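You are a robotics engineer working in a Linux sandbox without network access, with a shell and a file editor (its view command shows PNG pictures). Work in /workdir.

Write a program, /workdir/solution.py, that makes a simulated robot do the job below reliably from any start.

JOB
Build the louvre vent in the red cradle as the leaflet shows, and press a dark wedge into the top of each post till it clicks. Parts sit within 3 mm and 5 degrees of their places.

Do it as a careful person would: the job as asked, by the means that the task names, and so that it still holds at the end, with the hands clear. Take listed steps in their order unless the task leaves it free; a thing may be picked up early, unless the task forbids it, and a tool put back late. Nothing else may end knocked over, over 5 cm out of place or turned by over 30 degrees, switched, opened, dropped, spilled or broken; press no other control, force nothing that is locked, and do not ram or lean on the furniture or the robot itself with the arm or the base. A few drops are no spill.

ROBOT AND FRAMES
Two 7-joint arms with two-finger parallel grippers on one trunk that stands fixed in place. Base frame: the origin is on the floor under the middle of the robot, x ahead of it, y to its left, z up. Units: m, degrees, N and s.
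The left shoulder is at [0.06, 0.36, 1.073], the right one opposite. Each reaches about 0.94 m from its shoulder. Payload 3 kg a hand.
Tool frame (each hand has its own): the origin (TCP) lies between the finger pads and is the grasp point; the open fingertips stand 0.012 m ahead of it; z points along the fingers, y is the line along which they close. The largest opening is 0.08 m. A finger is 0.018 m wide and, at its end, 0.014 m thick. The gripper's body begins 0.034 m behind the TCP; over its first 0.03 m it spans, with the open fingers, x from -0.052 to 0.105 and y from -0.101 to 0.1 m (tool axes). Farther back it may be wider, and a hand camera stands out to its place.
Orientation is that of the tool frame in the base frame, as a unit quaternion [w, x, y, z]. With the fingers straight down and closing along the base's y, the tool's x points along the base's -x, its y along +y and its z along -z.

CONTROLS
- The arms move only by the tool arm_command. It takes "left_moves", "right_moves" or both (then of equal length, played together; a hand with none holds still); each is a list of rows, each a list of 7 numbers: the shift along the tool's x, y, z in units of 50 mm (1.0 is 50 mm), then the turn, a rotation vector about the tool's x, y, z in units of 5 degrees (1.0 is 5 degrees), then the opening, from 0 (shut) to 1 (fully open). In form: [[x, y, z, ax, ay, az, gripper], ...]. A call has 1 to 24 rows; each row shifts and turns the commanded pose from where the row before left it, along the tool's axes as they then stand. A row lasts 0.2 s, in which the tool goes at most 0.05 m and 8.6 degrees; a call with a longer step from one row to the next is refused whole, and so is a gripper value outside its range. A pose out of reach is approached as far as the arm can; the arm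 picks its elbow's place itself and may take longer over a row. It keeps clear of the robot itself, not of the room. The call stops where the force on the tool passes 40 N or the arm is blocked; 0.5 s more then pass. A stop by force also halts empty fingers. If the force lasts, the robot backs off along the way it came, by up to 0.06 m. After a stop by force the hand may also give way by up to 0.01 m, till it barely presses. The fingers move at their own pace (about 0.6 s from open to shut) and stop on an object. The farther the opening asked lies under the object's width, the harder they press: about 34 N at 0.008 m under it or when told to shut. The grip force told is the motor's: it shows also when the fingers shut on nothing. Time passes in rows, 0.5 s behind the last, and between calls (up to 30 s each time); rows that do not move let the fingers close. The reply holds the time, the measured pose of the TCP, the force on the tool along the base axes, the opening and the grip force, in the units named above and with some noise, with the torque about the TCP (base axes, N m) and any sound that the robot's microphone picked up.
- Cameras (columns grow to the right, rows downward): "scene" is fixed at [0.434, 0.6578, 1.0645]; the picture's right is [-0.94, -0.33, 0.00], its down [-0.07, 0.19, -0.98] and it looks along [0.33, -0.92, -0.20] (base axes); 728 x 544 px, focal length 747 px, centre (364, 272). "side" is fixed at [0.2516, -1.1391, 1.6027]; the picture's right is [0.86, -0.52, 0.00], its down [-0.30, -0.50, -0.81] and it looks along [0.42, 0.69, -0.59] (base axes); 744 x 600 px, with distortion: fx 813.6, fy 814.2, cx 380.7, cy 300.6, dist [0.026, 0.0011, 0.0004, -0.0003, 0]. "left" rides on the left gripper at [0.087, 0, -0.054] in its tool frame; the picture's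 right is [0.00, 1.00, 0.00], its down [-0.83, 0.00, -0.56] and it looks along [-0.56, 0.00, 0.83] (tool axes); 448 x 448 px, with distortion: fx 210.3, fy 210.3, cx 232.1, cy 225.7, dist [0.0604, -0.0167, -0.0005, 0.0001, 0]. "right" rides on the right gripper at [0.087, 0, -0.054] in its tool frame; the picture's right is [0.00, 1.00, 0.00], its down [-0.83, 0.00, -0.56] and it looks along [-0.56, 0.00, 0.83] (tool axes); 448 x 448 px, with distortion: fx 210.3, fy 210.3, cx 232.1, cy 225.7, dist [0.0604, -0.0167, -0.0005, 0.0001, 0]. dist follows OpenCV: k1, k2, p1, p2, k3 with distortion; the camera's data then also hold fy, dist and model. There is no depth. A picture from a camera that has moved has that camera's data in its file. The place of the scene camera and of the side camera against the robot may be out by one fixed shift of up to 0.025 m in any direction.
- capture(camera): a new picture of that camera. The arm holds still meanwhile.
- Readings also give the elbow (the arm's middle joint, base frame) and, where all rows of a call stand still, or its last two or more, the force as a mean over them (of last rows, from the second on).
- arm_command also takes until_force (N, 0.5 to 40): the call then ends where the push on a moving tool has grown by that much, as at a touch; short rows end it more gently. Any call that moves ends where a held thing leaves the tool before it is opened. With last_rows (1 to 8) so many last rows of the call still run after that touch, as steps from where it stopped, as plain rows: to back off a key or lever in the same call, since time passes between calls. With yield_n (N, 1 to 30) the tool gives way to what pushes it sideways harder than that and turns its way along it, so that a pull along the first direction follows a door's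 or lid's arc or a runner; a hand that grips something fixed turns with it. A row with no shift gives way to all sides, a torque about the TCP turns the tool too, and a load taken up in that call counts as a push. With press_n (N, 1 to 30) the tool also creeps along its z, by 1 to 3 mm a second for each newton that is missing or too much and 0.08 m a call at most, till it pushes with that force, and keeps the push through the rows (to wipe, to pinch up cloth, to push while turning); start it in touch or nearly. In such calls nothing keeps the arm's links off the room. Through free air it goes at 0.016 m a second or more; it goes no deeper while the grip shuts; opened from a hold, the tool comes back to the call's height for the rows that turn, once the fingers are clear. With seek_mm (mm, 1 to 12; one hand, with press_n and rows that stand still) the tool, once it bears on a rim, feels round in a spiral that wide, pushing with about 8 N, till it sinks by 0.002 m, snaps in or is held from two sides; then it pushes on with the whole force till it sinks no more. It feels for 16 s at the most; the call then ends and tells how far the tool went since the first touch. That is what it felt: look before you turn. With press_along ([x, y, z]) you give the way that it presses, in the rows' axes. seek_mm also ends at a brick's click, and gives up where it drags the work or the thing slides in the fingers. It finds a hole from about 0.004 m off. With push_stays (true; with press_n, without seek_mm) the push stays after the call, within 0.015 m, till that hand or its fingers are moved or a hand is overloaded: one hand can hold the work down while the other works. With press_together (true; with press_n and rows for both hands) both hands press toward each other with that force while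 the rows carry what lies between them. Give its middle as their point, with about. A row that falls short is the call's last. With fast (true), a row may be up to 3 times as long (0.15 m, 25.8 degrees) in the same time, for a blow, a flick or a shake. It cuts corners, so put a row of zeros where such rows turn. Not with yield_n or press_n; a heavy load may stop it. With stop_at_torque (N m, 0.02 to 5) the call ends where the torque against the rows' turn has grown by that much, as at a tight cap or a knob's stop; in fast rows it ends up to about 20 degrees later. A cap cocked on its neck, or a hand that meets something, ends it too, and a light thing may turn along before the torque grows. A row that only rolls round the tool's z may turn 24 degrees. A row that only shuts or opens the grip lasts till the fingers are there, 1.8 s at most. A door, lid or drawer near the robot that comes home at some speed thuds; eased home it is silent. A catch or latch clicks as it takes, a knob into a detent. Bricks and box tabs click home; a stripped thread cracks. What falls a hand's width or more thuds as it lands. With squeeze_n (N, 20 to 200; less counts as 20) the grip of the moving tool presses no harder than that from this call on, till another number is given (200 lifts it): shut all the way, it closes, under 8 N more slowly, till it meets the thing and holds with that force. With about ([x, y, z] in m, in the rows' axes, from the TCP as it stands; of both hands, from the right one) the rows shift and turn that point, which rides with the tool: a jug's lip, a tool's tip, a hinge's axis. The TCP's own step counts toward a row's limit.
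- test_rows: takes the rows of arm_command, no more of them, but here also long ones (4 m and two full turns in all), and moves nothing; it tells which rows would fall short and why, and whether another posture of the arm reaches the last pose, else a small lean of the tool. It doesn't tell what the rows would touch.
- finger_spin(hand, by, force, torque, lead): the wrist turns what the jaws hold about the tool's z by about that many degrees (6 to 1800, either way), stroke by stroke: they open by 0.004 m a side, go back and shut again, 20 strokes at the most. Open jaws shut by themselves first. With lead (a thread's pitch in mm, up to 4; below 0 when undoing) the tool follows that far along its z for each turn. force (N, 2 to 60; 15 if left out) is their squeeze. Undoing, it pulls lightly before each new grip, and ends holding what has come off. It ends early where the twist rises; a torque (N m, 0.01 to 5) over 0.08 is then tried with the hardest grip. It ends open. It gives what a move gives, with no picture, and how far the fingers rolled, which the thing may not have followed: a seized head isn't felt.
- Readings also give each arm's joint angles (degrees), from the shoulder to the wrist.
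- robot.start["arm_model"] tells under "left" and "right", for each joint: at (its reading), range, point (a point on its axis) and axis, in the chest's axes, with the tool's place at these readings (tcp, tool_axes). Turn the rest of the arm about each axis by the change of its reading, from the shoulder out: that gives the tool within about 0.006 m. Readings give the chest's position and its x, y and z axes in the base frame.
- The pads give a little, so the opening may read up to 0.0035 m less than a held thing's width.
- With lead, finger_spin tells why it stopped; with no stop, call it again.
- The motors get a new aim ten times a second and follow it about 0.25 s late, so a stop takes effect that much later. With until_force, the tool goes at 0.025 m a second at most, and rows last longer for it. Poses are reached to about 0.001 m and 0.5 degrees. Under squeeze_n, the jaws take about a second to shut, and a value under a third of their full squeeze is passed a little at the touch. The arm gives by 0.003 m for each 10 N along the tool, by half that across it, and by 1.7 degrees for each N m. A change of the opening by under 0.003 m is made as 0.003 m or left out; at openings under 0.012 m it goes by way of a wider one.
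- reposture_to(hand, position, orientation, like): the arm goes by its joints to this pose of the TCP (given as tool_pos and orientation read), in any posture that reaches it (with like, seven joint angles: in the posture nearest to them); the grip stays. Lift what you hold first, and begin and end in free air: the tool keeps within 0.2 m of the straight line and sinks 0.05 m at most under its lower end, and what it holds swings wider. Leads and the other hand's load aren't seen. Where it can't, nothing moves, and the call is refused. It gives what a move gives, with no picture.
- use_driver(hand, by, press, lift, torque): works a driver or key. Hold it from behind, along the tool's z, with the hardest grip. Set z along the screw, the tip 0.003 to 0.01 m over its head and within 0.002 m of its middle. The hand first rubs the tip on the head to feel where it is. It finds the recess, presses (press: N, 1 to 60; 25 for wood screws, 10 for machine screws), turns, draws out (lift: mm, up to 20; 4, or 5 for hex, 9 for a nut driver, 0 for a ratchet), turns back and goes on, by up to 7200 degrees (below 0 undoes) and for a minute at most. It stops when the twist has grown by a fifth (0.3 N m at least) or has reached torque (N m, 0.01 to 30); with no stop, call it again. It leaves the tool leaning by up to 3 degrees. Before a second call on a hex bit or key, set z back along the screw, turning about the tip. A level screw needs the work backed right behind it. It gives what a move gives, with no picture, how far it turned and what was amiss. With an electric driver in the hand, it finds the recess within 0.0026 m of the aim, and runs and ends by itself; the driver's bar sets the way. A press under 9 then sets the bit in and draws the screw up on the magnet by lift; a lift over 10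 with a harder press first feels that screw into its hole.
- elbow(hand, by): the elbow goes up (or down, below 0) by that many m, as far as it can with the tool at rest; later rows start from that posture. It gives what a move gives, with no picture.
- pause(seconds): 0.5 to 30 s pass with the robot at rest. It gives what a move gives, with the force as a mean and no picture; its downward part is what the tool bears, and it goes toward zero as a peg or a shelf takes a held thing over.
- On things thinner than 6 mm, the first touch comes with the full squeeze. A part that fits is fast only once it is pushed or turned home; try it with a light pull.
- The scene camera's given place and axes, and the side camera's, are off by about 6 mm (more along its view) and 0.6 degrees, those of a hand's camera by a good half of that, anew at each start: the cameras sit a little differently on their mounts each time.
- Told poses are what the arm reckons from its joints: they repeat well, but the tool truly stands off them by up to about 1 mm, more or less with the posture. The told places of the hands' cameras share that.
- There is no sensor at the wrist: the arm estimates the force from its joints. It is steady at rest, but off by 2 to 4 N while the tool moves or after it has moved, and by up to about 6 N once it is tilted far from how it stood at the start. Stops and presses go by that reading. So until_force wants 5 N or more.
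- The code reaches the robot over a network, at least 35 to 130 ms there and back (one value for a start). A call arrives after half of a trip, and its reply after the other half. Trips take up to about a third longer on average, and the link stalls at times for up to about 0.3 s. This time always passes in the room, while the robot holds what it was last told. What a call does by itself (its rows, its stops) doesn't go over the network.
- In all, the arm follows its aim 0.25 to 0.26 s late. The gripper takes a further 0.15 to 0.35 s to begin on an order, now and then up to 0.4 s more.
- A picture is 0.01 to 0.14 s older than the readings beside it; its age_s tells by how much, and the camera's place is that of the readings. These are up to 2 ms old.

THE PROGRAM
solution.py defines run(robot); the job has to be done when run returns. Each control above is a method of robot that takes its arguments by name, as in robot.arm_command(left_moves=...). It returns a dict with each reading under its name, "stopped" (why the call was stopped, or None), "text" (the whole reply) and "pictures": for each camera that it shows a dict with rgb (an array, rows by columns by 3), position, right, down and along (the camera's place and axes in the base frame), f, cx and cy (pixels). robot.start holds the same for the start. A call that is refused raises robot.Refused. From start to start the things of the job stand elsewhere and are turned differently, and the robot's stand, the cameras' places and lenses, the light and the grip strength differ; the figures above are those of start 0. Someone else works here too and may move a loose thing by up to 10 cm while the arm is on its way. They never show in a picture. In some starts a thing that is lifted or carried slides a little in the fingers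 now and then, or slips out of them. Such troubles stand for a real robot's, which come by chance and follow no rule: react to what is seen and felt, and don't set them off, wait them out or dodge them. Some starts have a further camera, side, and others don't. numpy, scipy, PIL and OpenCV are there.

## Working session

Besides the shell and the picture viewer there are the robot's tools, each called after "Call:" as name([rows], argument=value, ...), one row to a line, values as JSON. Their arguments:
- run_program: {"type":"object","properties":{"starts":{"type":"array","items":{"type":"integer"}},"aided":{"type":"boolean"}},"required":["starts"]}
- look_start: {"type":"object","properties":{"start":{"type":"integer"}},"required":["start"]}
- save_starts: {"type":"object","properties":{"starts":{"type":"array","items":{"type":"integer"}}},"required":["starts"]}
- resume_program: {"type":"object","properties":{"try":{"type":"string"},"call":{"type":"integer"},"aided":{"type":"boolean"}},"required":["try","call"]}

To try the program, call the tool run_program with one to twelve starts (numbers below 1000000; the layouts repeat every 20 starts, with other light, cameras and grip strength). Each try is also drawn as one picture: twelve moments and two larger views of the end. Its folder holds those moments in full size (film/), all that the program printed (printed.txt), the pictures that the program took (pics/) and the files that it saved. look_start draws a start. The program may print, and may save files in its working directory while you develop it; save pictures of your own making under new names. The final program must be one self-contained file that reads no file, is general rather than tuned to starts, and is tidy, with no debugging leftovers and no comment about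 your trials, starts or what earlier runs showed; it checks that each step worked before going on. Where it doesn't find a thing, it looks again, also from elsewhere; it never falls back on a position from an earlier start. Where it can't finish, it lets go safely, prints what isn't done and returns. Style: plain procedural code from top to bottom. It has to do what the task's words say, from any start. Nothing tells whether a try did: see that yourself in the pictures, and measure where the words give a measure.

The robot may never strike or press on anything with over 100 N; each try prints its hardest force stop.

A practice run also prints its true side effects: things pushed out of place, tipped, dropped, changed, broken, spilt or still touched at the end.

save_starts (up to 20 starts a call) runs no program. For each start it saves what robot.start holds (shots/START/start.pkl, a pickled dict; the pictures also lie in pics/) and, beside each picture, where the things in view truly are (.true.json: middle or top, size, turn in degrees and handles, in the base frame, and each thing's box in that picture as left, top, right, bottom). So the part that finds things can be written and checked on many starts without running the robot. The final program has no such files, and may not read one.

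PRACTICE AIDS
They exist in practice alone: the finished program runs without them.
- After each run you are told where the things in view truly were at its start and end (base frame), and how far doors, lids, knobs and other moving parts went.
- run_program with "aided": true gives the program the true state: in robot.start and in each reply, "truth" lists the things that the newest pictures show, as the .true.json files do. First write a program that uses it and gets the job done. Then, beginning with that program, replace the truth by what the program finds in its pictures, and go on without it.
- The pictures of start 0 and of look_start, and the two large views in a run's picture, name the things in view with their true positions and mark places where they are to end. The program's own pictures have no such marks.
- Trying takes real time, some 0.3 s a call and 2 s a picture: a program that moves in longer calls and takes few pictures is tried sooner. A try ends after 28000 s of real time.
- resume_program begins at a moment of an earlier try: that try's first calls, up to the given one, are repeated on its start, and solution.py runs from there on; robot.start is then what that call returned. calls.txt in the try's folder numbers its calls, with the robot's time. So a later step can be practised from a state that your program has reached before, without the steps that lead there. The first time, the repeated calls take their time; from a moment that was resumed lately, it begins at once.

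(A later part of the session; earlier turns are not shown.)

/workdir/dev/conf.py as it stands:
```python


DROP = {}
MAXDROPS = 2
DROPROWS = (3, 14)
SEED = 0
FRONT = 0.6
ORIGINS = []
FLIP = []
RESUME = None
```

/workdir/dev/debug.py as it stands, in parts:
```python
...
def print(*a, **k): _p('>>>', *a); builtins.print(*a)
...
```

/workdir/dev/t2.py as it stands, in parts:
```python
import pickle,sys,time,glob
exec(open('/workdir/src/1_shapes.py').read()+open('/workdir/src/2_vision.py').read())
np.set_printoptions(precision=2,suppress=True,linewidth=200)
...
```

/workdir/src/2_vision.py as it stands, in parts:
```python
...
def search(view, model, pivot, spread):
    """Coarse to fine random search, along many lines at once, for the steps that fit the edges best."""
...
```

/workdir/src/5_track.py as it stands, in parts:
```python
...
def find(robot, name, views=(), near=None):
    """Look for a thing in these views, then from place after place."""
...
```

Call:
run_program(starts=[288,280,289,283,285,298,291,282,284,287,295,296])

```text
start 288: the program ran to its end; ended at 535 s after 282 calls; force stops 0; side effects: none; picture: runs/031_start288/film.png
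truly, at the start (base frame, m): red vent cradle middle [0.758, -0.16, 0.755], turned 71.0 degrees; dark bottom rail middle [0.836, -0.406, 0.762], turned 173.0 degrees; light top rail middle [0.882, -0.54, 0.758], turned -2.0 degrees; pale slat middle [0.814, 0.257, 0.804], turned -45.0 degrees; pale slat middle [0.814, 0.213, 0.804], turned -45.0 degrees; pale slat middle [0.813, 0.169, 0.804], turned -45.0 degrees; pale slat middle [0.813, 0.125, 0.804], turned -45.0 degrees; pale slat middle [0.813, 0.081, 0.804], turned -45.0 degrees; tenoned post middle [0.631, 0.137, 0.753], turned -179.0 degrees; tenoned post middle [0.733, 0.079, 0.812], turned -90.0 degrees; dark wedge middle [0.733, 0.194, 0.773], turned -90.0 degrees; dark wedge middle [0.733, 0.144, 0.773], turned -90.0 degrees; vent rail board middle [0.808, -0.457, 0.744], turned -87.0 degrees
truly, at the end (base frame, m): red vent cradle middle [0.757, -0.16, 0.755], turned 71.0 degrees; dark bottom rail middle [0.757, -0.16, 0.773], turned -109.0 degrees; light top rail middle [0.757, -0.161, 0.876], turned 71.0 degrees; pale slat middle [0.735, -0.225, 0.825], turned -64.0 degrees; pale slat middle [0.746, -0.193, 0.825], turned -64.0 degrees; pale slat middle [0.757, -0.161, 0.825], turned -64.0 degrees; pale slat middle [0.779, -0.096, 0.825], turned -64.0 degrees; pale slat middle [0.768, -0.128, 0.825], turned -64.0 degrees; tenoned post middle [0.794, -0.054, 0.829], turned 71.0 degrees; tenoned post middle [0.72, -0.267, 0.829], turned -109.0 degrees; dark wedge middle [0.72, -0.267, 0.892], turned -109.0 degrees; dark wedge middle [0.794, -0.054, 0.892], turned -109.0 degrees
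truly, parts that move: brown spares carton back bottom flap turns from 90 (shut) to 0 (open) degrees: 0 at the start, 0 to 0 on the way, 0 at the end
no arm can bring the top rail to its seat
The vent is built.

start 280: the program ran to its end; ended at 420 s after 224 calls; force stops 0; side effects: none; picture: runs/031_start280/film.png
truly, at the start (base frame, m): red vent cradle middle [0.732, -0.197, 0.755], turned -159.0 degrees; dark bottom rail middle [0.705, -0.459, 0.76], turned -13.0 degrees; light top rail middle [0.824, -0.594, 0.759], turned -178.0 degrees; pale slat middle [0.78, 0.155, 0.804], turned -41.0 degrees; pale slat middle [0.783, 0.111, 0.804], turned -41.0 degrees; pale slat middle [0.786, 0.067, 0.804], turned -41.0 degrees; pale slat middle [0.789, 0.023, 0.804], turned -41.0 degrees; pale slat middle [0.792, -0.021, 0.804], turned -41.0 degrees; tenoned post middle [0.7, 0.152, 0.812], turned -86.0 degrees; tenoned post middle [0.712, -0.028, 0.812], turned -86.0 degrees; dark wedge middle [0.705, 0.087, 0.773], turned -86.0 degrees; dark wedge middle [0.708, 0.037, 0.773], turned -86.0 degrees; slat rack middle [0.746, 0.064, 0.754], turned -86.0 degrees; orange work shirt middle [0.723, 0.43, 0.751], its own corners (two of the hem, then the upper outer ends) [[0.88, 0.476, 0.748], [0.88, 0.384, 0.75], [0.778, 0.33, 0.75], [0.778, 0.531, 0.75]], the middle of its top edge [0.906, 0.43, 0.742], 29% lying open; vent rail board middle [0.753, -0.554, 0.744], turned -94.0 degrees
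truly, at the end (base frame, m): red vent cradle middle [0.732, -0.197, 0.755], turned -159.0 degrees; dark bottom rail middle [0.732, -0.197, 0.773], turned 21.0 degrees; light top rail middle [0.732, -0.197, 0.876], turned -159.0 degrees; pale slat middle [0.796, -0.172, 0.825], turned -114.0 degrees; pale slat middle [0.7, -0.209, 0.825], turned -114.0 degrees; pale slat middle [0.764, -0.185, 0.825], turned -114.0 degrees; pale slat middle [0.732, -0.197, 0.825], turned -114.0 degrees; pale slat middle [0.669, -0.221, 0.825], turned 66.0 degrees; tenoned post middle [0.627, -0.238, 0.829], turned 21.0 degrees; tenoned post middle [0.838, -0.156, 0.829], turned -159.0 degrees; dark wedge middle [0.627, -0.238, 0.892], turned -159.0 degrees; dark wedge middle [0.838, -0.156, 0.892], turned -159.0 degrees; orange work shirt middle [0.723, 0.43, 0.751], its own corners (two of the hem, then the upper outer ends) [[0.88, 0.476, 0.748], [0.88, 0.384, 0.75], [0.778, 0.33, 0.75], [0.778, 0.531, 0.75]], the middle of its top edge [0.906, 0.43, 0.742], 29% lying open
The vent is built.

start 289: the program ran to its end; ended at 463 s after 219 calls; force stops 0; side effects: none; picture: runs/031_start289/film.png
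truly, at the start (base frame, m): red vent cradle middle [0.717, -0.081, 0.755], turned -85.0 degrees; dark bottom rail middle [0.76, -0.319, 0.76], turned 16.0 degrees; light top rail middle [0.727, -0.464, 0.759], turned -20.0 degrees; pale slat middle [0.774, 0.311, 0.804], turned -47.0 degrees; pale slat middle [0.772, 0.267, 0.804], turned -47.0 degrees; pale slat middle [0.771, 0.223, 0.804], turned -47.0 degrees; pale slat middle [0.769, 0.179, 0.804], turned -47.0 degrees; pale slat middle [0.767, 0.135, 0.804], turned -47.0 degrees; tenoned post middle [0.694, 0.316, 0.812], turned -92.0 degrees; tenoned post middle [0.687, 0.136, 0.812], turned -92.0 degrees; dark wedge middle [0.692, 0.251, 0.773], turned -92.0 degrees; dark wedge middle [0.69, 0.201, 0.773], turned -92.0 degrees; slat rack middle [0.731, 0.224, 0.754], turned -92.0 degrees; orange work shirt middle [0.723, 0.58, 0.751], its own corners (two of the hem, then the upper outer ends) [[0.88, 0.626, 0.748], [0.88, 0.534, 0.75], [0.778, 0.48, 0.75], [0.778, 0.681, 0.75]], the middle of its top edge [0.906, 0.58, 0.742], 29% lying open
truly, at the end (base frame, m): red vent cradle middle [0.717, -0.081, 0.755], turned -85.0 degrees; dark bottom rail middle [0.717, -0.081, 0.773], turned 95.0 degrees; light top rail middle [0.717, -0.081, 0.876], turned 95.0 degrees; pale slat middle [0.723, -0.149, 0.825], turned -40.0 degrees; pale slat middle [0.717, -0.081, 0.825], turned 140.0 degrees; pale slat middle [0.711, -0.013, 0.825], turned -40.0 degrees; pale slat middle [0.714, -0.047, 0.825], turned -40.0 degrees; pale slat middle [0.72, -0.115, 0.825], turned -40.0 degrees; tenoned post middle [0.706, 0.032, 0.829], turned -85.0 degrees; tenoned post middle [0.727, -0.193, 0.829], turned -85.0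 degrees; dark wedge middle [0.706, 0.032, 0.892], turned -85.0 degrees; dark wedge middle [0.727, -0.193, 0.892], turned -85.0 degrees; vent rail board middle [0.724, -0.413, 0.744], turned -87.0 degrees; orange work shirt middle [0.723, 0.58, 0.751], its own corners (two of the hem, then the upper outer ends) [[0.88, 0.626, 0.748], [0.88, 0.534, 0.75], [0.778, 0.48, 0.75], [0.778, 0.681, 0.75]], the middle of its top edge [0.906, 0.58, 0.742], 29% lying open
truly, parts that move: brown spares carton back bottom flap turns from 90 (shut) to 0 (open) degrees: 0 at the start, 0 to 0 on the way, 0 at the end
The vent is built.

start 283: the program ran to its end; ended at 585 s after 281 calls; force stops 0; side effects: none; picture: runs/031_start283/film.png
truly, at the start (base frame, m): red vent cradle middle [0.789, -0.163, 0.755], turned -28.0 degrees; dark bottom rail middle [0.813, -0.499, 0.762], turned -8.0 degrees; light top rail middle [0.802, -0.582, 0.759], turned -8.0 degrees; pale slat middle [0.81, 0.213, 0.804], turned -45.0 degrees; pale slat middle [0.81, 0.169, 0.804], turned -45.0 degrees; pale slat middle [0.81, 0.125, 0.804], turned -45.0 degrees; pale slat middle [0.81, 0.081, 0.804], turned -45.0 degrees; pale slat middle [0.81, 0.037, 0.804], turned -45.0 degrees; tenoned post middle [0.826, 0.329, 0.762], turned -92.0 degrees; tenoned post middle [0.73, 0.035, 0.812], turned -90.0 degrees; dark wedge middle [0.73, 0.15, 0.773], turned -90.0 degrees; dark wedge middle [0.73, 0.1, 0.773], turned -90.0 degrees; slat rack middle [0.77, 0.125, 0.754], turned -90.0 degrees
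truly, at the end (base frame, m): red vent cradle middle [0.789, -0.163, 0.755], turned -28.0 degrees; dark bottom rail middle [0.789, -0.163, 0.773], turned -28.0 degrees; light top rail middle [0.789, -0.163, 0.876], turned -28.0 degrees; pale slat middle [0.789, -0.163, 0.825], turned 17.0 degrees; pale slat middle [0.849, -0.195, 0.825], turned -163.0 degrees; pale slat middle [0.759, -0.147, 0.825], turned 17.0 degrees; pale slat middle [0.729, -0.131, 0.825], turned -163.0 degrees; pale slat middle [0.819, -0.179, 0.825], turned -163.0 degrees; tenoned post middle [0.889, -0.216, 0.829], turned -28.0 degrees; tenoned post middle [0.69, -0.11, 0.829], turned -28.0 degrees; dark wedge middle [0.69, -0.11, 0.892], turned -28.0 degrees; dark wedge middle [0.889, -0.216, 0.892], turned 152.0 degrees
The vent is built.

start 285: the program ran to its end; ended at 660 s after 334 calls; force stops 0; side effects: none; picture: runs/031_start285/film.png
truly, at the start (base frame, m): red vent cradle middle [0.808, -0.195, 0.755], turned -157.0 degrees; dark bottom rail middle [0.825, -0.395, 0.762], turned 7.0 degrees; light top rail middle [0.782, -0.486, 0.759], turned 7.0 degrees; pale slat middle [0.845, 0.256, 0.804], turned -54.0 degrees; pale slat middle [0.838, 0.213, 0.804], turned -54.0 degrees; pale slat middle [0.83, 0.169, 0.804], turned -54.0 degrees; pale slat middle [0.823, 0.126, 0.804], turned -54.0 degrees; pale slat middle [0.816, 0.082, 0.804], turned -54.0 degrees; tenoned post middle [0.766, 0.271, 0.812], turned -99.0 degrees; tenoned post middle [0.699, -0.009, 0.753], turned 132.0 degrees; dark wedge middle [0.756, 0.207, 0.773], turned -99.0 degrees; dark wedge middle [0.747, 0.158, 0.773], turned -99.0 degrees; slat rack middle [0.791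, 0.176, 0.754], turned -99.0 degrees; vent rail board middle [0.777, -0.444, 0.744], turned -83.0 degrees
truly, at the end (base frame, m): red vent cradle middle [0.808, -0.195, 0.755], turned -157.0 degrees; dark bottom rail middle [0.807, -0.196, 0.773], turned 23.0 degrees; light top rail middle [0.807, -0.196, 0.876], turned 23.0 degrees; pale slat middle [0.839, -0.182, 0.825], turned -112.0 degrees; pale slat middle [0.87, -0.169, 0.825], turned -112.0 degrees; pale slat middle [0.776, -0.209, 0.825], turned -112.0 degrees; pale slat middle [0.807, -0.195, 0.825], turned -112.0 degrees; pale slat middle [0.745, -0.222, 0.825], turned -112.0 degrees; tenoned post middle [0.704, -0.24, 0.829], turned 23.0 degrees; tenoned post middle [0.911, -0.151, 0.829], turned 23.0 degrees; dark wedge middle [0.704, -0.24, 0.892], turned -157.0 degrees; dark wedge middle [0.911, -0.151, 0.892], turned 23.0 degrees
The vent is built.

start 298: the program ran to its end; ended at 648 s after 311 calls; force stops 0; side effects: none; picture: runs/031_start298/film.png
truly, at the start (base frame, m): red vent cradle middle [0.837, -0.168, 0.755], turned -49.0 degrees; dark bottom rail middle [0.8, -0.462, 0.762], turned -9.0 degrees; light top rail middle [0.84, -0.585, 0.759], turned 151.0 degrees; pale slat middle [0.81, 0.213, 0.804], turned -45.0 degrees; pale slat middle [0.81, 0.169, 0.804], turned -45.0 degrees; pale slat middle [0.81, 0.125, 0.804], turned -45.0 degrees; pale slat middle [0.81, 0.081, 0.804], turned -45.0 degrees; pale slat middle [0.81, 0.037, 0.804], turned -45.0 degrees; tenoned post middle [0.734, 0.349, 0.764], turned -89.0 degrees; tenoned post middle [0.73, 0.035, 0.812], turned -90.0 degrees; dark wedge middle [0.73, 0.15, 0.773], turned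 -90.0 degrees; dark wedge middle [0.73, 0.1, 0.773], turned -90.0 degrees; slat rack middle [0.77, 0.125, 0.754], turned -90.0 degrees; orange work shirt middle [0.773, 0.48, 0.75], its own corners (two of the hem, then the upper outer ends) [[0.931, 0.525, 0.749], [0.931, 0.433, 0.75], [0.828, 0.38, 0.75], [0.828, 0.58, 0.75]], the middle of its top edge [0.956, 0.48, 0.742], 29% lying open; vent rail board middle [0.794, -0.503, 0.744], turned -99.0 degrees
truly, at the end (base frame, m): red vent cradle middle [0.837, -0.168, 0.755], turned -49.0 degrees; dark bottom rail middle [0.837, -0.169, 0.773], turned -49.0 degrees; light top rail middle [0.837, -0.169, 0.876], turned 131.0 degrees; pale slat middle [0.859, -0.194, 0.825], turned -4.0 degrees; pale slat middle [0.815, -0.143, 0.825], turned -4.0 degrees; pale slat middle [0.793, -0.117, 0.825], turned -4.0 degrees; pale slat middle [0.837, -0.169, 0.825], turned -4.0 degrees; pale slat middle [0.881, -0.22, 0.825], turned -4.0 degrees; tenoned post middle [0.911, -0.254, 0.829], turned -49.0 degrees; tenoned post middle [0.764, -0.083, 0.829], turned 131.0 degrees; dark wedge middle [0.911, -0.254, 0.892], turned 130.0 degrees; dark wedge middle [0.764, -0.083, 0.892], turned -49.0 degrees
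truly, parts that move: brown spares carton left bottom flap turns from 90 (shut) to 0 (open) degrees: 0 at the start, 0 to 0 on the way, 0 at the end
The vent is built.

start 291: the program ran to its end; ended at 398 s after 200 calls; force stops 0; side effects: none; picture: runs/031_start291/film.png
truly, at the start (base frame, m): red vent cradle middle [0.763, 0.008, 0.755], turned -30.0 degrees; dark bottom rail middle [0.792, -0.269, 0.762], turned 13.0 degrees; light top rail middle [0.776, -0.393, 0.759], turned 11.0 degrees; pale slat middle [0.76, 0.363, 0.804], turned -45.0 degrees; pale slat middle [0.76, 0.319, 0.804], turned -45.0 degrees; pale slat middle [0.76, 0.275, 0.804], turned -45.0 degrees; pale slat middle [0.76, 0.231, 0.804], turned -45.0 degrees; pale slat middle [0.76, 0.187, 0.804], turned -45.0 degrees; tenoned post middle [0.68, 0.365, 0.812], turned -90.0 degrees; tenoned post middle [0.68, 0.185, 0.812], turned -90.0 degrees; dark wedge middle [0.68, 0.3, 0.773], turned -90.0 degrees; dark wedge middle [0.68, 0.25, 0.773], turned -90.0 degrees; slat rack middle [0.72, 0.275, 0.754], turned -90.0 degrees
truly, at the end (base frame, m): red vent cradle middle [0.763, 0.008, 0.755], turned -30.0 degrees; dark bottom rail middle [0.763, 0.008, 0.773], turned -30.0 degrees; light top rail middle [0.763, 0.008, 0.876], turned -30.0 degrees; pale slat middle [0.822, -0.026, 0.825], turned 15.0 degrees; pale slat middle [0.704, 0.042, 0.825], turned -165.0 degrees; pale slat middle [0.733, 0.025, 0.825], turned -165.0 degrees; pale slat middle [0.763, 0.008, 0.825], turned 15.0 degrees; pale slat middle [0.792, -0.009, 0.825], turned 15.0 degrees; tenoned post middle [0.665, 0.065, 0.829], turned 150.0 degrees; tenoned post middle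 [0.861, -0.049, 0.829], turned -30.0 degrees; dark wedge middle [0.861, -0.049, 0.892], turned -30.0 degrees; dark wedge middle [0.665, 0.065, 0.892], turned -30.0 degrees; slat rack middle [0.72, 0.274, 0.754], turned -90.0 degrees
truly, parts that move: brown spares carton right bottom flap turns from 90 (shut) to 0 (open) degrees: -0 at the start, -0 to -0 on the way, -0 at the end; brown spares carton back bottom flap turns from 90 (shut) to 0 (open) degrees: 0 at the start, 0 to 0 on the way, 0 at the end
The vent is built.

start 282: the program ran to its end; ended at 457 s after 230 calls; force stops 1, the hardest at 42 N; side effects: none; picture: runs/031_start282/film.png
truly, at the start (base frame, m): red vent cradle middle [0.708, -0.182, 0.755], turned 111.0 degrees; dark bottom rail middle [0.709, -0.426, 0.762], turned 179.0 degrees; light top rail middle [0.712, -0.539, 0.759], turned -164.0 degrees; pale slat middle [0.779, 0.253, 0.804], turned -49.0 degrees; pale slat middle [0.776, 0.209, 0.804], turned -49.0 degrees; pale slat middle [0.773, 0.165, 0.804], turned -49.0 degrees; pale slat middle [0.769, 0.122, 0.804], turned -49.0 degrees; pale slat middle [0.766, 0.078, 0.804], turned -49.0 degrees; tenoned post middle [0.699, 0.261, 0.812], turned -94.0 degrees; tenoned post middle [0.686, 0.081, 0.812], turned -94.0 degrees; dark wedge middle [0.695, 0.196, 0.773], turned -94.0 degrees; dark wedge middle [0.691, 0.146, 0.773], turned -94.0 degrees; slat rack middle [0.733, 0.168, 0.754], turned -94.0 degrees; vent rail board middle [0.736, -0.462, 0.744], turned -93.0 degrees
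truly, at the end (base frame, m): red vent cradle middle [0.708, -0.182, 0.755], turned 111.0 degrees; dark bottom rail middle [0.708, -0.182, 0.773], turned 111.0 degrees; light top rail middle [0.708, -0.183, 0.876], turned 111.0 degrees; pale slat middle [0.72, -0.214, 0.825], turned -24.0 degrees; pale slat middle [0.732, -0.246, 0.825], turned -24.0 degrees; pale slat middle [0.684, -0.119, 0.825], turned -24.0 degrees; pale slat middle [0.708, -0.183, 0.825], turned 156.0 degrees; pale slat middle [0.696, -0.151, 0.825], turned -24.0 degrees; tenoned post middle [0.668, -0.077, 0.829], turned -69.0 degrees; tenoned post middle [0.748, -0.288, 0.829], turned 111.0 degrees; dark wedge middle [0.668, -0.077, 0.892], turned -69.0 degrees; dark wedge middle [0.748, -0.288, 0.892], turned 111.0 degrees; orange work shirt middle [0.723, 0.53, 0.751], its own corners (two of the hem, then the upper outer ends) [[0.881, 0.575, 0.748], [0.881, 0.483, 0.75], [0.778, 0.43, 0.75], [0.778, 0.63, 0.75]], the middle of its top edge [0.906, 0.53, 0.742], 29% lying open; vent rail board middle [0.736, -0.462, 0.744], turned -93.0 degrees
The vent is built.

start 284: the program ran to its end; ended at 433 s after 205 calls; force stops 0; side effects: none; picture: runs/031_start284/film.png
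truly, at the start (base frame, m): red vent cradle middle [0.714, -0.189, 0.755], turned 179.0 degrees; dark bottom rail middle [0.778, -0.429, 0.762], turned -2.0 degrees; light top rail middle [0.719, -0.537, 0.759], turned -175.0 degrees; pale slat middle [0.756, 0.265, 0.804], turned -46.0 degrees; pale slat middle [0.756, 0.221, 0.804], turned -46.0 degrees; pale slat middle [0.755, 0.177, 0.804], turned -46.0 degrees; pale slat middle [0.754, 0.133, 0.804], turned -46.0 degrees; pale slat middle [0.754, 0.089, 0.804], turned -46.0 degrees; tenoned post middle [0.676, 0.268, 0.812], turned -91.0 degrees; tenoned post middle [0.674, 0.088, 0.812], turned -91.0 degrees; dark wedge middle [0.675, 0.203, 0.773], turned -91.0 degrees; dark wedge middle [0.675, 0.153, 0.773], turned -91.0 degrees; slat rack middle [0.715, 0.177, 0.754], turned -91.0 degrees; vent rail board middle [0.776, -0.471, 0.744], turned -92.0 degrees
truly, at the end (base frame, m): red vent cradle middle [0.714, -0.189, 0.755], turned 179.0 degrees; dark bottom rail middle [0.714, -0.19, 0.773], turned -1.0 degrees; light top rail middle [0.714, -0.19, 0.876], turned 179.0 degrees; pale slat middle [0.748, -0.19, 0.825], turned 44.0 degrees; pale slat middle [0.68, -0.189, 0.825], turned 44.0 degrees; pale slat middle [0.646, -0.188, 0.825], turned 44.0 degrees; pale slat middle [0.782, -0.191, 0.825], turned -136.0 degrees; pale slat middle [0.714, -0.189, 0.825], turned -136.0 degrees; tenoned post middle [0.601, -0.187, 0.829], turned -1.0 degrees; tenoned post middle [0.827, -0.192, 0.829], turned 179.0 degrees; dark wedge middle [0.601, -0.187, 0.892], turned -1.0 degrees; dark wedge middle [0.827, -0.192, 0.892], turned 179.0 degrees; orange work shirt middle [0.723, 0.53, 0.751], its own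 corners (two of the hem, then the upper outer ends) [[0.881, 0.575, 0.748], [0.881, 0.483, 0.75], [0.778, 0.43, 0.75], [0.778, 0.63, 0.75]], the middle of its top edge [0.906, 0.53, 0.742], 29% lying open
The vent is built.

start 287: the program ran to its end; ended at 397 s after 199 calls; force stops 0; side effects: none; picture: runs/031_start287/film.png
truly, at the start (base frame, m): red vent cradle middle [0.744, -0.164, 0.755], turned -166.0 degrees; dark bottom rail middle [0.811, -0.448, 0.762], turned 11.0 degrees; light top rail middle [0.827, -0.531, 0.759], turned 11.0 degrees; pale slat middle [0.75, 0.245, 0.804], turned -43.0 degrees; pale slat middle [0.752, 0.201, 0.804], turned -43.0 degrees; pale slat middle [0.753, 0.157, 0.804], turned -43.0 degrees; pale slat middle [0.755, 0.113, 0.804], turned -43.0 degrees; pale slat middle [0.757, 0.069, 0.804], turned -43.0 degrees; tenoned post middle [0.67, 0.244, 0.812], turned -88.0 degrees; tenoned post middle [0.677, 0.064, 0.812], turned -88.0 degrees; dark wedge middle [0.673, 0.179, 0.773], turned -88.0 degrees; dark wedge middle [0.674, 0.129, 0.773], turned -88.0 degrees; slat rack middle [0.714, 0.156, 0.754], turned -88.0 degrees; vent rail board middle [0.819, -0.49, 0.744], turned -79.0 degrees; louvre vent leaflet middle [1.036, -0.127, 0.873], turned -94.0 degrees; orange work shirt middle [0.723, 0.53, 0.751], its own corners (two of the hem, then the upper outer ends) [[0.881, 0.575, 0.748], [0.881, 0.483, 0.75], [0.778, 0.43, 0.75], [0.778, 0.63, 0.75]], the middle of its top edge [0.906, 0.53, 0.742], 29% lying open
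truly, at the end (base frame, m): red vent cradle middle [0.744, -0.164, 0.755], turned -166.0 degrees; dark bottom rail middle [0.744, -0.164, 0.773], turned 14.0 degrees; light top rail middle [0.744, -0.164, 0.876], turned 14.0 degrees; pale slat middle [0.744, -0.164, 0.825], turned 59.0 degrees; pale slat middle [0.678, -0.18, 0.825], turned 59.0 degrees; pale slat middle [0.81, -0.148, 0.825], turned -121.0 degrees; pale slat middle [0.777, -0.156, 0.825], turned -121.0 degrees; pale slat middle [0.711, -0.172, 0.825], turned -121.0 degrees; tenoned post middle [0.635, -0.191, 0.829], turned 14.0 degrees; tenoned post middle [0.854, -0.137, 0.829], turned 14.0 degrees; dark wedge middle [0.635, -0.191, 0.892], turned 14.0 degrees; dark wedge middle [0.854, -0.137, 0.892], turned -166.0 degrees; orange work shirt middle [0.723, 0.53, 0.751], its own corners (two of the hem, then the upper outer ends) [[0.881, 0.575, 0.748], [0.881, 0.483, 0.75], [0.778, 0.43, 0.75], [0.778, 0.63, 0.75]], the middle of its top edge [0.906, 0.53, 0.742], 29% lying open
The vent is built.

start 295: the program ran to its end; ended at 569 s after 285 calls; force stops 0; side effects: none; picture: runs/031_start295/film.png
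truly, at the start (base frame, m): red vent cradle middle [0.751, -0.11, 0.755], turned -65.0 degrees; dark bottom rail middle [0.826, -0.338, 0.762], turned -173.0 degrees; light top rail middle [0.891, -0.487, 0.759], turned -168.0 degrees; pale slat middle [0.806, 0.312, 0.804], turned -42.0 degrees; pale slat middle [0.808, 0.268, 0.804], turned -42.0 degrees; pale slat middle [0.81, 0.224, 0.804], turned -42.0 degrees; pale slat middle [0.812, 0.181, 0.804], turned -42.0 degrees; pale slat middle [0.814, 0.137, 0.804], turned -42.0 degrees; tenoned post middle [0.701, 0.44, 0.771], turned -1.0 degrees; tenoned post middle [0.735, 0.131, 0.812], turned -87.0 degrees; dark wedge middle [0.729, 0.246, 0.773], turned -87.0 degrees; dark wedge middle [0.731, 0.196, 0.773], turned -87.0 degrees; slat rack middle [0.77, 0.222, 0.754], turned -87.0 degrees
truly, at the end (base frame, m): red vent cradle middle [0.751, -0.11, 0.755], turned -65.0 degrees; dark bottom rail middle [0.751, -0.11, 0.773], turned 115.0 degrees; light top rail middle [0.751, -0.11, 0.876], turned -65.0 degrees; pale slat middle [0.78, -0.172, 0.825], turned 160.0 degrees; pale slat middle [0.765, -0.141, 0.825], turned 160.0 degrees; pale slat middle [0.751, -0.11, 0.825], turned 160.0 degrees; pale slat middle [0.722, -0.049, 0.825], turned -20.0 degrees; pale slat middle [0.737, -0.079, 0.825], turned 160.0 degrees; tenoned post middle [0.799, -0.213, 0.829], turned 115.0 degrees; tenoned post middle [0.703, -0.008, 0.829], turned -65.0 degrees; dark wedge middle [0.703, -0.008, 0.892], turned -65.0 degrees; dark wedge middle [0.799, -0.213, 0.892], turned 115.0 degrees
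truly, parts that move: brown spares carton right bottom flap turns from 90 (shut) to 0 (open) degrees: -0 at the start, -0 to -0 on the way, -0 at the end
The vent is built.

start 296: the program ran to its end; ended at 378 s after 209 calls; force stops 0; side effects: none; picture: runs/031_start296/film.png
truly, at the start (base frame, m): red vent cradle middle [0.779, -0.212, 0.755], turned 37.0 degrees; dark bottom rail middle [0.825, -0.521, 0.762], turned 170.0 degrees; light top rail middle [0.702, -0.605, 0.759], turned -3.0 degrees; pale slat middle [0.764, 0.158, 0.804], turned -48.0 degrees; pale slat middle [0.761, 0.114, 0.804], turned -48.0 degrees; pale slat middle [0.758, 0.07, 0.804], turned -48.0 degrees; pale slat middle [0.756, 0.026, 0.804], turned -48.0 degrees; pale slat middle [0.753, -0.018, 0.804], turned -48.0 degrees; tenoned post middle [0.684, 0.165, 0.812], turned -93.0 degrees; tenoned post middle [0.673, -0.015, 0.812], turned -93.0 degrees; dark wedge middle [0.68, 0.1, 0.773], turned -93.0 degrees; dark wedge middle [0.677, 0.05, 0.773], turned -93.0 degrees; slat rack middle [0.718, 0.073, 0.754], turned -93.0 degrees; vent rail board middle [0.738, -0.536, 0.744], turned -91.0 degrees
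truly, at the end (base frame, m): red vent cradle middle [0.779, -0.212, 0.755], turned 37.0 degrees; dark bottom rail middle [0.779, -0.212, 0.773], turned -143.0 degrees; light top rail middle [0.779, -0.212, 0.876], turned 37.0 degrees; pale slat middle [0.725, -0.253, 0.825], turned 82.0 degrees; pale slat middle [0.752, -0.233, 0.825], turned -98.0 degrees; pale slat middle [0.806, -0.191, 0.825], turned -98.0 degrees; pale slat middle [0.779, -0.212, 0.825], turned -98.0 degrees; pale slat middle [0.833, -0.171, 0.825], turned -98.0 degrees; tenoned post middle [0.689, -0.28, 0.829], turned -143.0 degrees; tenoned post middle [0.869, -0.144, 0.829], turned -143.0 degrees; dark wedge middle [0.689, -0.28, 0.892], turned -142.0 degrees; dark wedge middle [0.869, -0.144, 0.892], turned -143.0 degrees; orange work shirt middle [0.723, 0.43, 0.751], its own corners (two of the hem, then the upper outer ends) [[0.88, 0.475, 0.748], [0.881, 0.383, 0.75], [0.778, 0.33, 0.75], [0.778, 0.53, 0.75]], the middle of its top edge [0.906, 0.43, 0.742], 29% lying open; vent rail board middle [0.738, -0.536, 0.744], turned -91.0 degrees
truly, parts that move: brown spares carton back bottom flap turns from 90 (shut) to 0 (open) degrees: 0 at the start, 0 to 0 on the way, 0 at the end
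the top rail has slipped out of the fingers
The vent is built.
```

```bash
cd /workdir; awk '/no arm can/{c=30} c-->0' runs/031_start288/log.txt | cut -c1-170; grep -n -B3 "no arm can" runs/031_start288/log.txt | cut -c1-170; grep -E "discover top rail|locate top" runs/031_start288/log.txt | head
```

```text
>>> no arm can bring the top rail to its seat
FIND 210 top rail
    travel 211 right [ 0.74  -0.544  0.967] q [-0.2, 34.6, -19.0, 86.5, 12.4, 61.0, -21.7] est [  0.624  60.186 -14.965]
   look 212 right t=407 faint 24
     discover top rail right 0.90 [0.8839 -0.5414 0.7435|6.8 0.3 -2.8]
     locate top rail 0.90 None
PICK 212 t=407 top rail right w44 lean -8 x-40 z18 [0.8839 -0.5414 0.7435|6.8 0.3 -2.8]
    travel 213 right [ 0.844 -0.542  0.926] q [-7.7, 56.3, -12.7, 55.3, 20.6, 64.3, -19.5] est [  0.697  63.239 -15.073]
   look 214 right t=412 faint 22
     fit top rail    0.94 (e0.95 c0.92 L1424) d [-1.2  1.4  1.5] mm [0.5 0.4 0. ] deg
     discover top rail right 0.95 [0.8827 -0.5400 0.7454|7.5 0.7 -2.8]
     end_up [0.95, 0.89, 0.7, 0.24] 0.65 
   look 216 right t=415 faint 20
     fit top rail    0.95 (e0.96 c0.81 L1491) d [-0.4  1.2  0.8] mm [ 4.8  0.4 -0.1] deg
    follow 218 right err [ 0.5 -0.1  1. ] [ 0.1 -0.1 -0. ] F [0.4 0.4 0.6] o 0.0656 
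    fingers right 0 -> 0.0436 36.7 [-0.5  0.1  1.7]
INSERT 220 t=422 top rail ('bottom rail', 0)
    follow 221 right err [ 0.9 -1.1  2.3] [0.3 0.  0. ] F [-0.9 -2.  -1.6] o 0.0436 
    travel 221 right [ 0.721 -0.146  0.925] q [36.5, 32.9, -20.5, 97.8, 8.7, 44.9, 33.4] est [ 0.587 44.857 42.431]
   look 222 right t=425 faint 25
     fit top rail    0.86 (e0.86 c0.82 L1295) d [-0.4  0.3 -0. ] mm [ 0.1 -0.1  0. ] deg
     fit cradle      0.79 (e0.79 c0.69 L2092) d [-1.   0.3 -1. ] mm [ 0.1 -0.   0. ] deg
     discover cradle right 0.73 [0.7580 -0.1597 0.7385|0.1 0.0 70.6]
     fit bottom rail 0.39 (e0.66 c0.25 L115) d [-0.1 -0.   0.1] mm [ 0. -0. -0.] deg
    travel 223 right [ 0.745 -0.197  0.929] q [12.1, 33.5, 0.1, 93.2, 8.5, 49.1, -63.4] est [  0.603  49.202 -63.326]
   look 224 right t=432 faint 24
     fit top rail    0.92 (e0.93 c0.79 L1294) d [-0.1 -0.3  0.2] mm [ 0.1  0.  -0.1] deg
     fit bottom rail 0.00 (e0.00 c0.50 L0) d [0. 0. 0.] mm [-0.  0. -0.] deg
    follow 225 right err [0.8 0.1 4.6] [-0.1  0.2  0. ] F [ 1.1 -0.5 -0.9] o 0.0436 TOUCH
   look 226 right t=436 faint 24
393-     fit cradle      0.82 (e0.83 c0.80 L2498) d [ 0.2 -0.3 -0.4] mm [ 0.1 -0.1  0.1] deg
394-     fit bottom rail 0.26 (e0.66 c0.03 L111) d [-0.4 -0.  -0.1] mm [ 0.  -0.1 -0. ] deg
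395-     fit post 2      0.76 (e0.78 c0.96 L605) d [ 0.  -0.   0.6] mm [ 0.2 -0.  -0.1] deg
396:>>> no arm can bring the top rail to its seat
     discover top rail right 0.87 [0.8862 -0.5445 0.7401|10.0 -0.3 -1.8]
     locate top rail 0.87 None
     discover top rail left 0.35 [0.7269 -0.0681 0.7697|6.6 3.2 71.4]
     locate top rail 0.35 None
     discover top rail right 0.90 [0.8839 -0.5414 0.7435|6.8 0.3 -2.8]
     locate top rail 0.90 None
     discover top rail right 0.95 [0.8827 -0.5400 0.7454|7.5 0.7 -2.8]
```

```bash
cd /workdir; grep -n -B7 -A6 -E "stopped in row|passed" runs/031_start282/log.txt | cut -c1-230 | head -40
```

```text
434-     fit cradle      0.84 (e0.84 c0.70 L1894) d [-0.2  0.1 -0.8] mm [ 0.  -0.   0.1] deg
435-     fit bottom rail 0.39 (e0.71 c0.22 L74) d [ 0.1 -0.  -0. ] mm [ 0.  0. -0.] deg
436-     fit top rail    0.83 (e0.85 c0.92 L664) d [ 0.2  0.  -0.1] mm [ 0.   0.1 -0. ] deg
437-    follow 223 left err [-0.1  0.6 -0.5] [-0.1  0.1 -0.1] F [ 0.6  0.3 -0.4] o 0.0194 
438-    follow 224 left err [ 0.9 -0.8 17.4] [-0.1 -0.2  0. ] F [ 0.8 -1.6 -0.8] o 0.0194 TOUCH
439-    follow 225 left err [ 1.2 -1.5 15.3] [-0.3 -0.4  0. ] F [-1.9  0.3 21.9] o 0.0194 
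440-      HEARD snap
441:    follow 226 left err [ 1.1 -3.  12.4] [-0.2 -0.5 -0.1] F [-1.1  1.5  3.5] o 0.0198 stopped in row 8 (left hand): the force on the tool passed its limit at 42 N (the readings are from after the stop); the commanded pose is n
442-    fingers left 0.041999999999999996 -> 0.0414 0.1 [ 1.7 -0.9 -1.6]
443-   look 229 left t=453 faint 25
444-     fit cradle      0.88 (e0.89 c0.74 L2288) d [ 0.2  0.2 -0.7] mm [-0.   0.1  0. ] deg
445-     fit bottom rail 0.33 (e0.69 c0.14 L84) d [ 0.1 -0.2 -0. ] mm [ 0.   0.  -0.1] deg
446-     fit top rail    0.90 (e0.91 c0.90 L994) d [ 0.1 -0.2 -0.1] mm [0.  0.1 0. ] deg
447-     fit wedge 1     0.80 (e0.86 c0.88 L137) d [0.  0.  0.1] mm [-0.1  0.1  0. ] deg
```

```bash
cd /workdir; cp -r src bak/src_031; cat src/[1-9]_*.py > /tmp/final.py; python3 -m pyflakes /tmp/final.py 2>&1 | head; python3 -m pycodestyle --max-line-length=120 /tmp/final.py 2>&1 | head -5; python3 - <<'E'
import ast,re,collections
s=open('/tmp/final.py').read(); t=ast.parse(s)
defs=[n.name for n in t.body if isinstance(n,(ast.FunctionDef,ast.ClassDef))]
for n in t.body:
    if isinstance(n,ast.Assign):
        for x in ast.walk(n.targets[0]):
            if isinstance(x,ast.Name): defs.append(x.id)
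use=collections.Counter(x.id for x in ast.walk(t) if isinstance(x,ast.Name) and isinstance(x.ctx,ast.Load))
print('unused:',[d for d in defs if not use[d]])
print('dups:',[d for d,c in collections.Counter(defs).items() if c>1])
for f in t.body:
    if isinstance(f,ast.FunctionDef):
        st={x.id for x in ast.walk(f) if isinstance(x,ast.Name) and isinstance(x.ctx,ast.Store)}|{a.arg for a in f.args.args}
        ld={x.id for x in ast.walk(f) if isinstance(x,ast.Name) and isinstance(x.ctx,ast.Load)}
        if st-ld-{'_'}: print('unused local',f.name,st-ld-{'_'})
        if st&set(defs): print('shadow',f.name,st&set(defs))
print([l for l in s.splitlines() if re.search(r'open\(|pickle|import os|imwrite|truth|trial|debug',l)])
E
grep -c "" /tmp/final.py; grep -h ">>>" runs/03[01]_*/log.txt | sort | uniq -c | sort -rn | head -20
```

```text
python3.13: No module named pyflakes
python3.13: No module named pycodestyle
unused: ['run']
dups: []
shadow clearance {'obstacles'}
shadow shape {'cells'}
shadow edge_support {'borne'}
shadow travel {'ways'}
[]
1605
     16 >>> The vent is built.
      4 >>> the top rail does not go into its seat
      4 >>> TESTFLIP top rail
      2 >>> the top rail has slipped out of the fingers
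      2 >>> no arm can bring the top rail to its seat
      1 >>> the wedge has slipped out of the fingers
      1 >>> the slat has slipped out of the fingers
      1 >>> the right arm fell short
      1 >>> the left arm fell short
      1 >>> TESTFLIP done
```

```bash
cd /workdir; python3 - <<'E'
import re
def sub(path,func,old,new):
    s=open(path).read(); a=s.index('def '+func+'('); b=s.find('\n\n\n',a)
    head,body=s[a:b].split('\n',1)
    parts=re.split(r'(""".*?""")',body,flags=re.S)
    body=''.join(p if p.startswith('"""') else re.sub(r'\b'+old+r'\b',new,p) for p in parts)
    head=re.sub(r'\b'+old+r'\b',new,head)
    open(path,'w').write(s[:a]+head+'\n'+body+s[b:])
sub('src/1_shapes.py','clearance','obstacles','around')
sub('src/1_shapes.py','shape','cells','counts')
sub('src/2_vision.py','edge_support','borne','backed')
sub('src/4_move.py','travel','ways','routes')
E
diff -r bak/src_031 src | grep '^>' | cut -c1-150; awk 'length>120' src/*
sed -i "s/^DROP = .*/DROP = {'slat': 0.15, 'post': 0.25, 'wedge': 0.4, 'top rail': 0.4, 'bottom rail': 0.25}/" dev/conf.py; ./build.sh
```

```text
> def clearance(bodies, around):
>     own, other = bodies[:, :, None], around[None, None]
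>     a, b = bodies[body, i], around[j]
>         counts = np.clip(norm(body[:3, :3], axis=0) // 0.0025, 1, 6)
>             grid = [[side] if k == axis else (np.arange(n) * 2 + 1) / n - 1 for k, n in enumerate(counts)]
>     backed = lengths * (view['distance'][(direction_of(normals), *cells(view, pixels(view, marks)))] < 1.2)
>     return backed.sum() / (lengths.sum() + 10), lengths.sum(), np.linalg.eigvalsh(normals.T * backed @ normals)[0]
>     routes = []
>         routes.append((abs(np.diff(posture(hand, way)[2])).max() > 120, count, way))
>     way = [raised(hand, pose, height) for pose in min(routes, key=itemgetter(0, 1))[2]]
1730 solution.py
```

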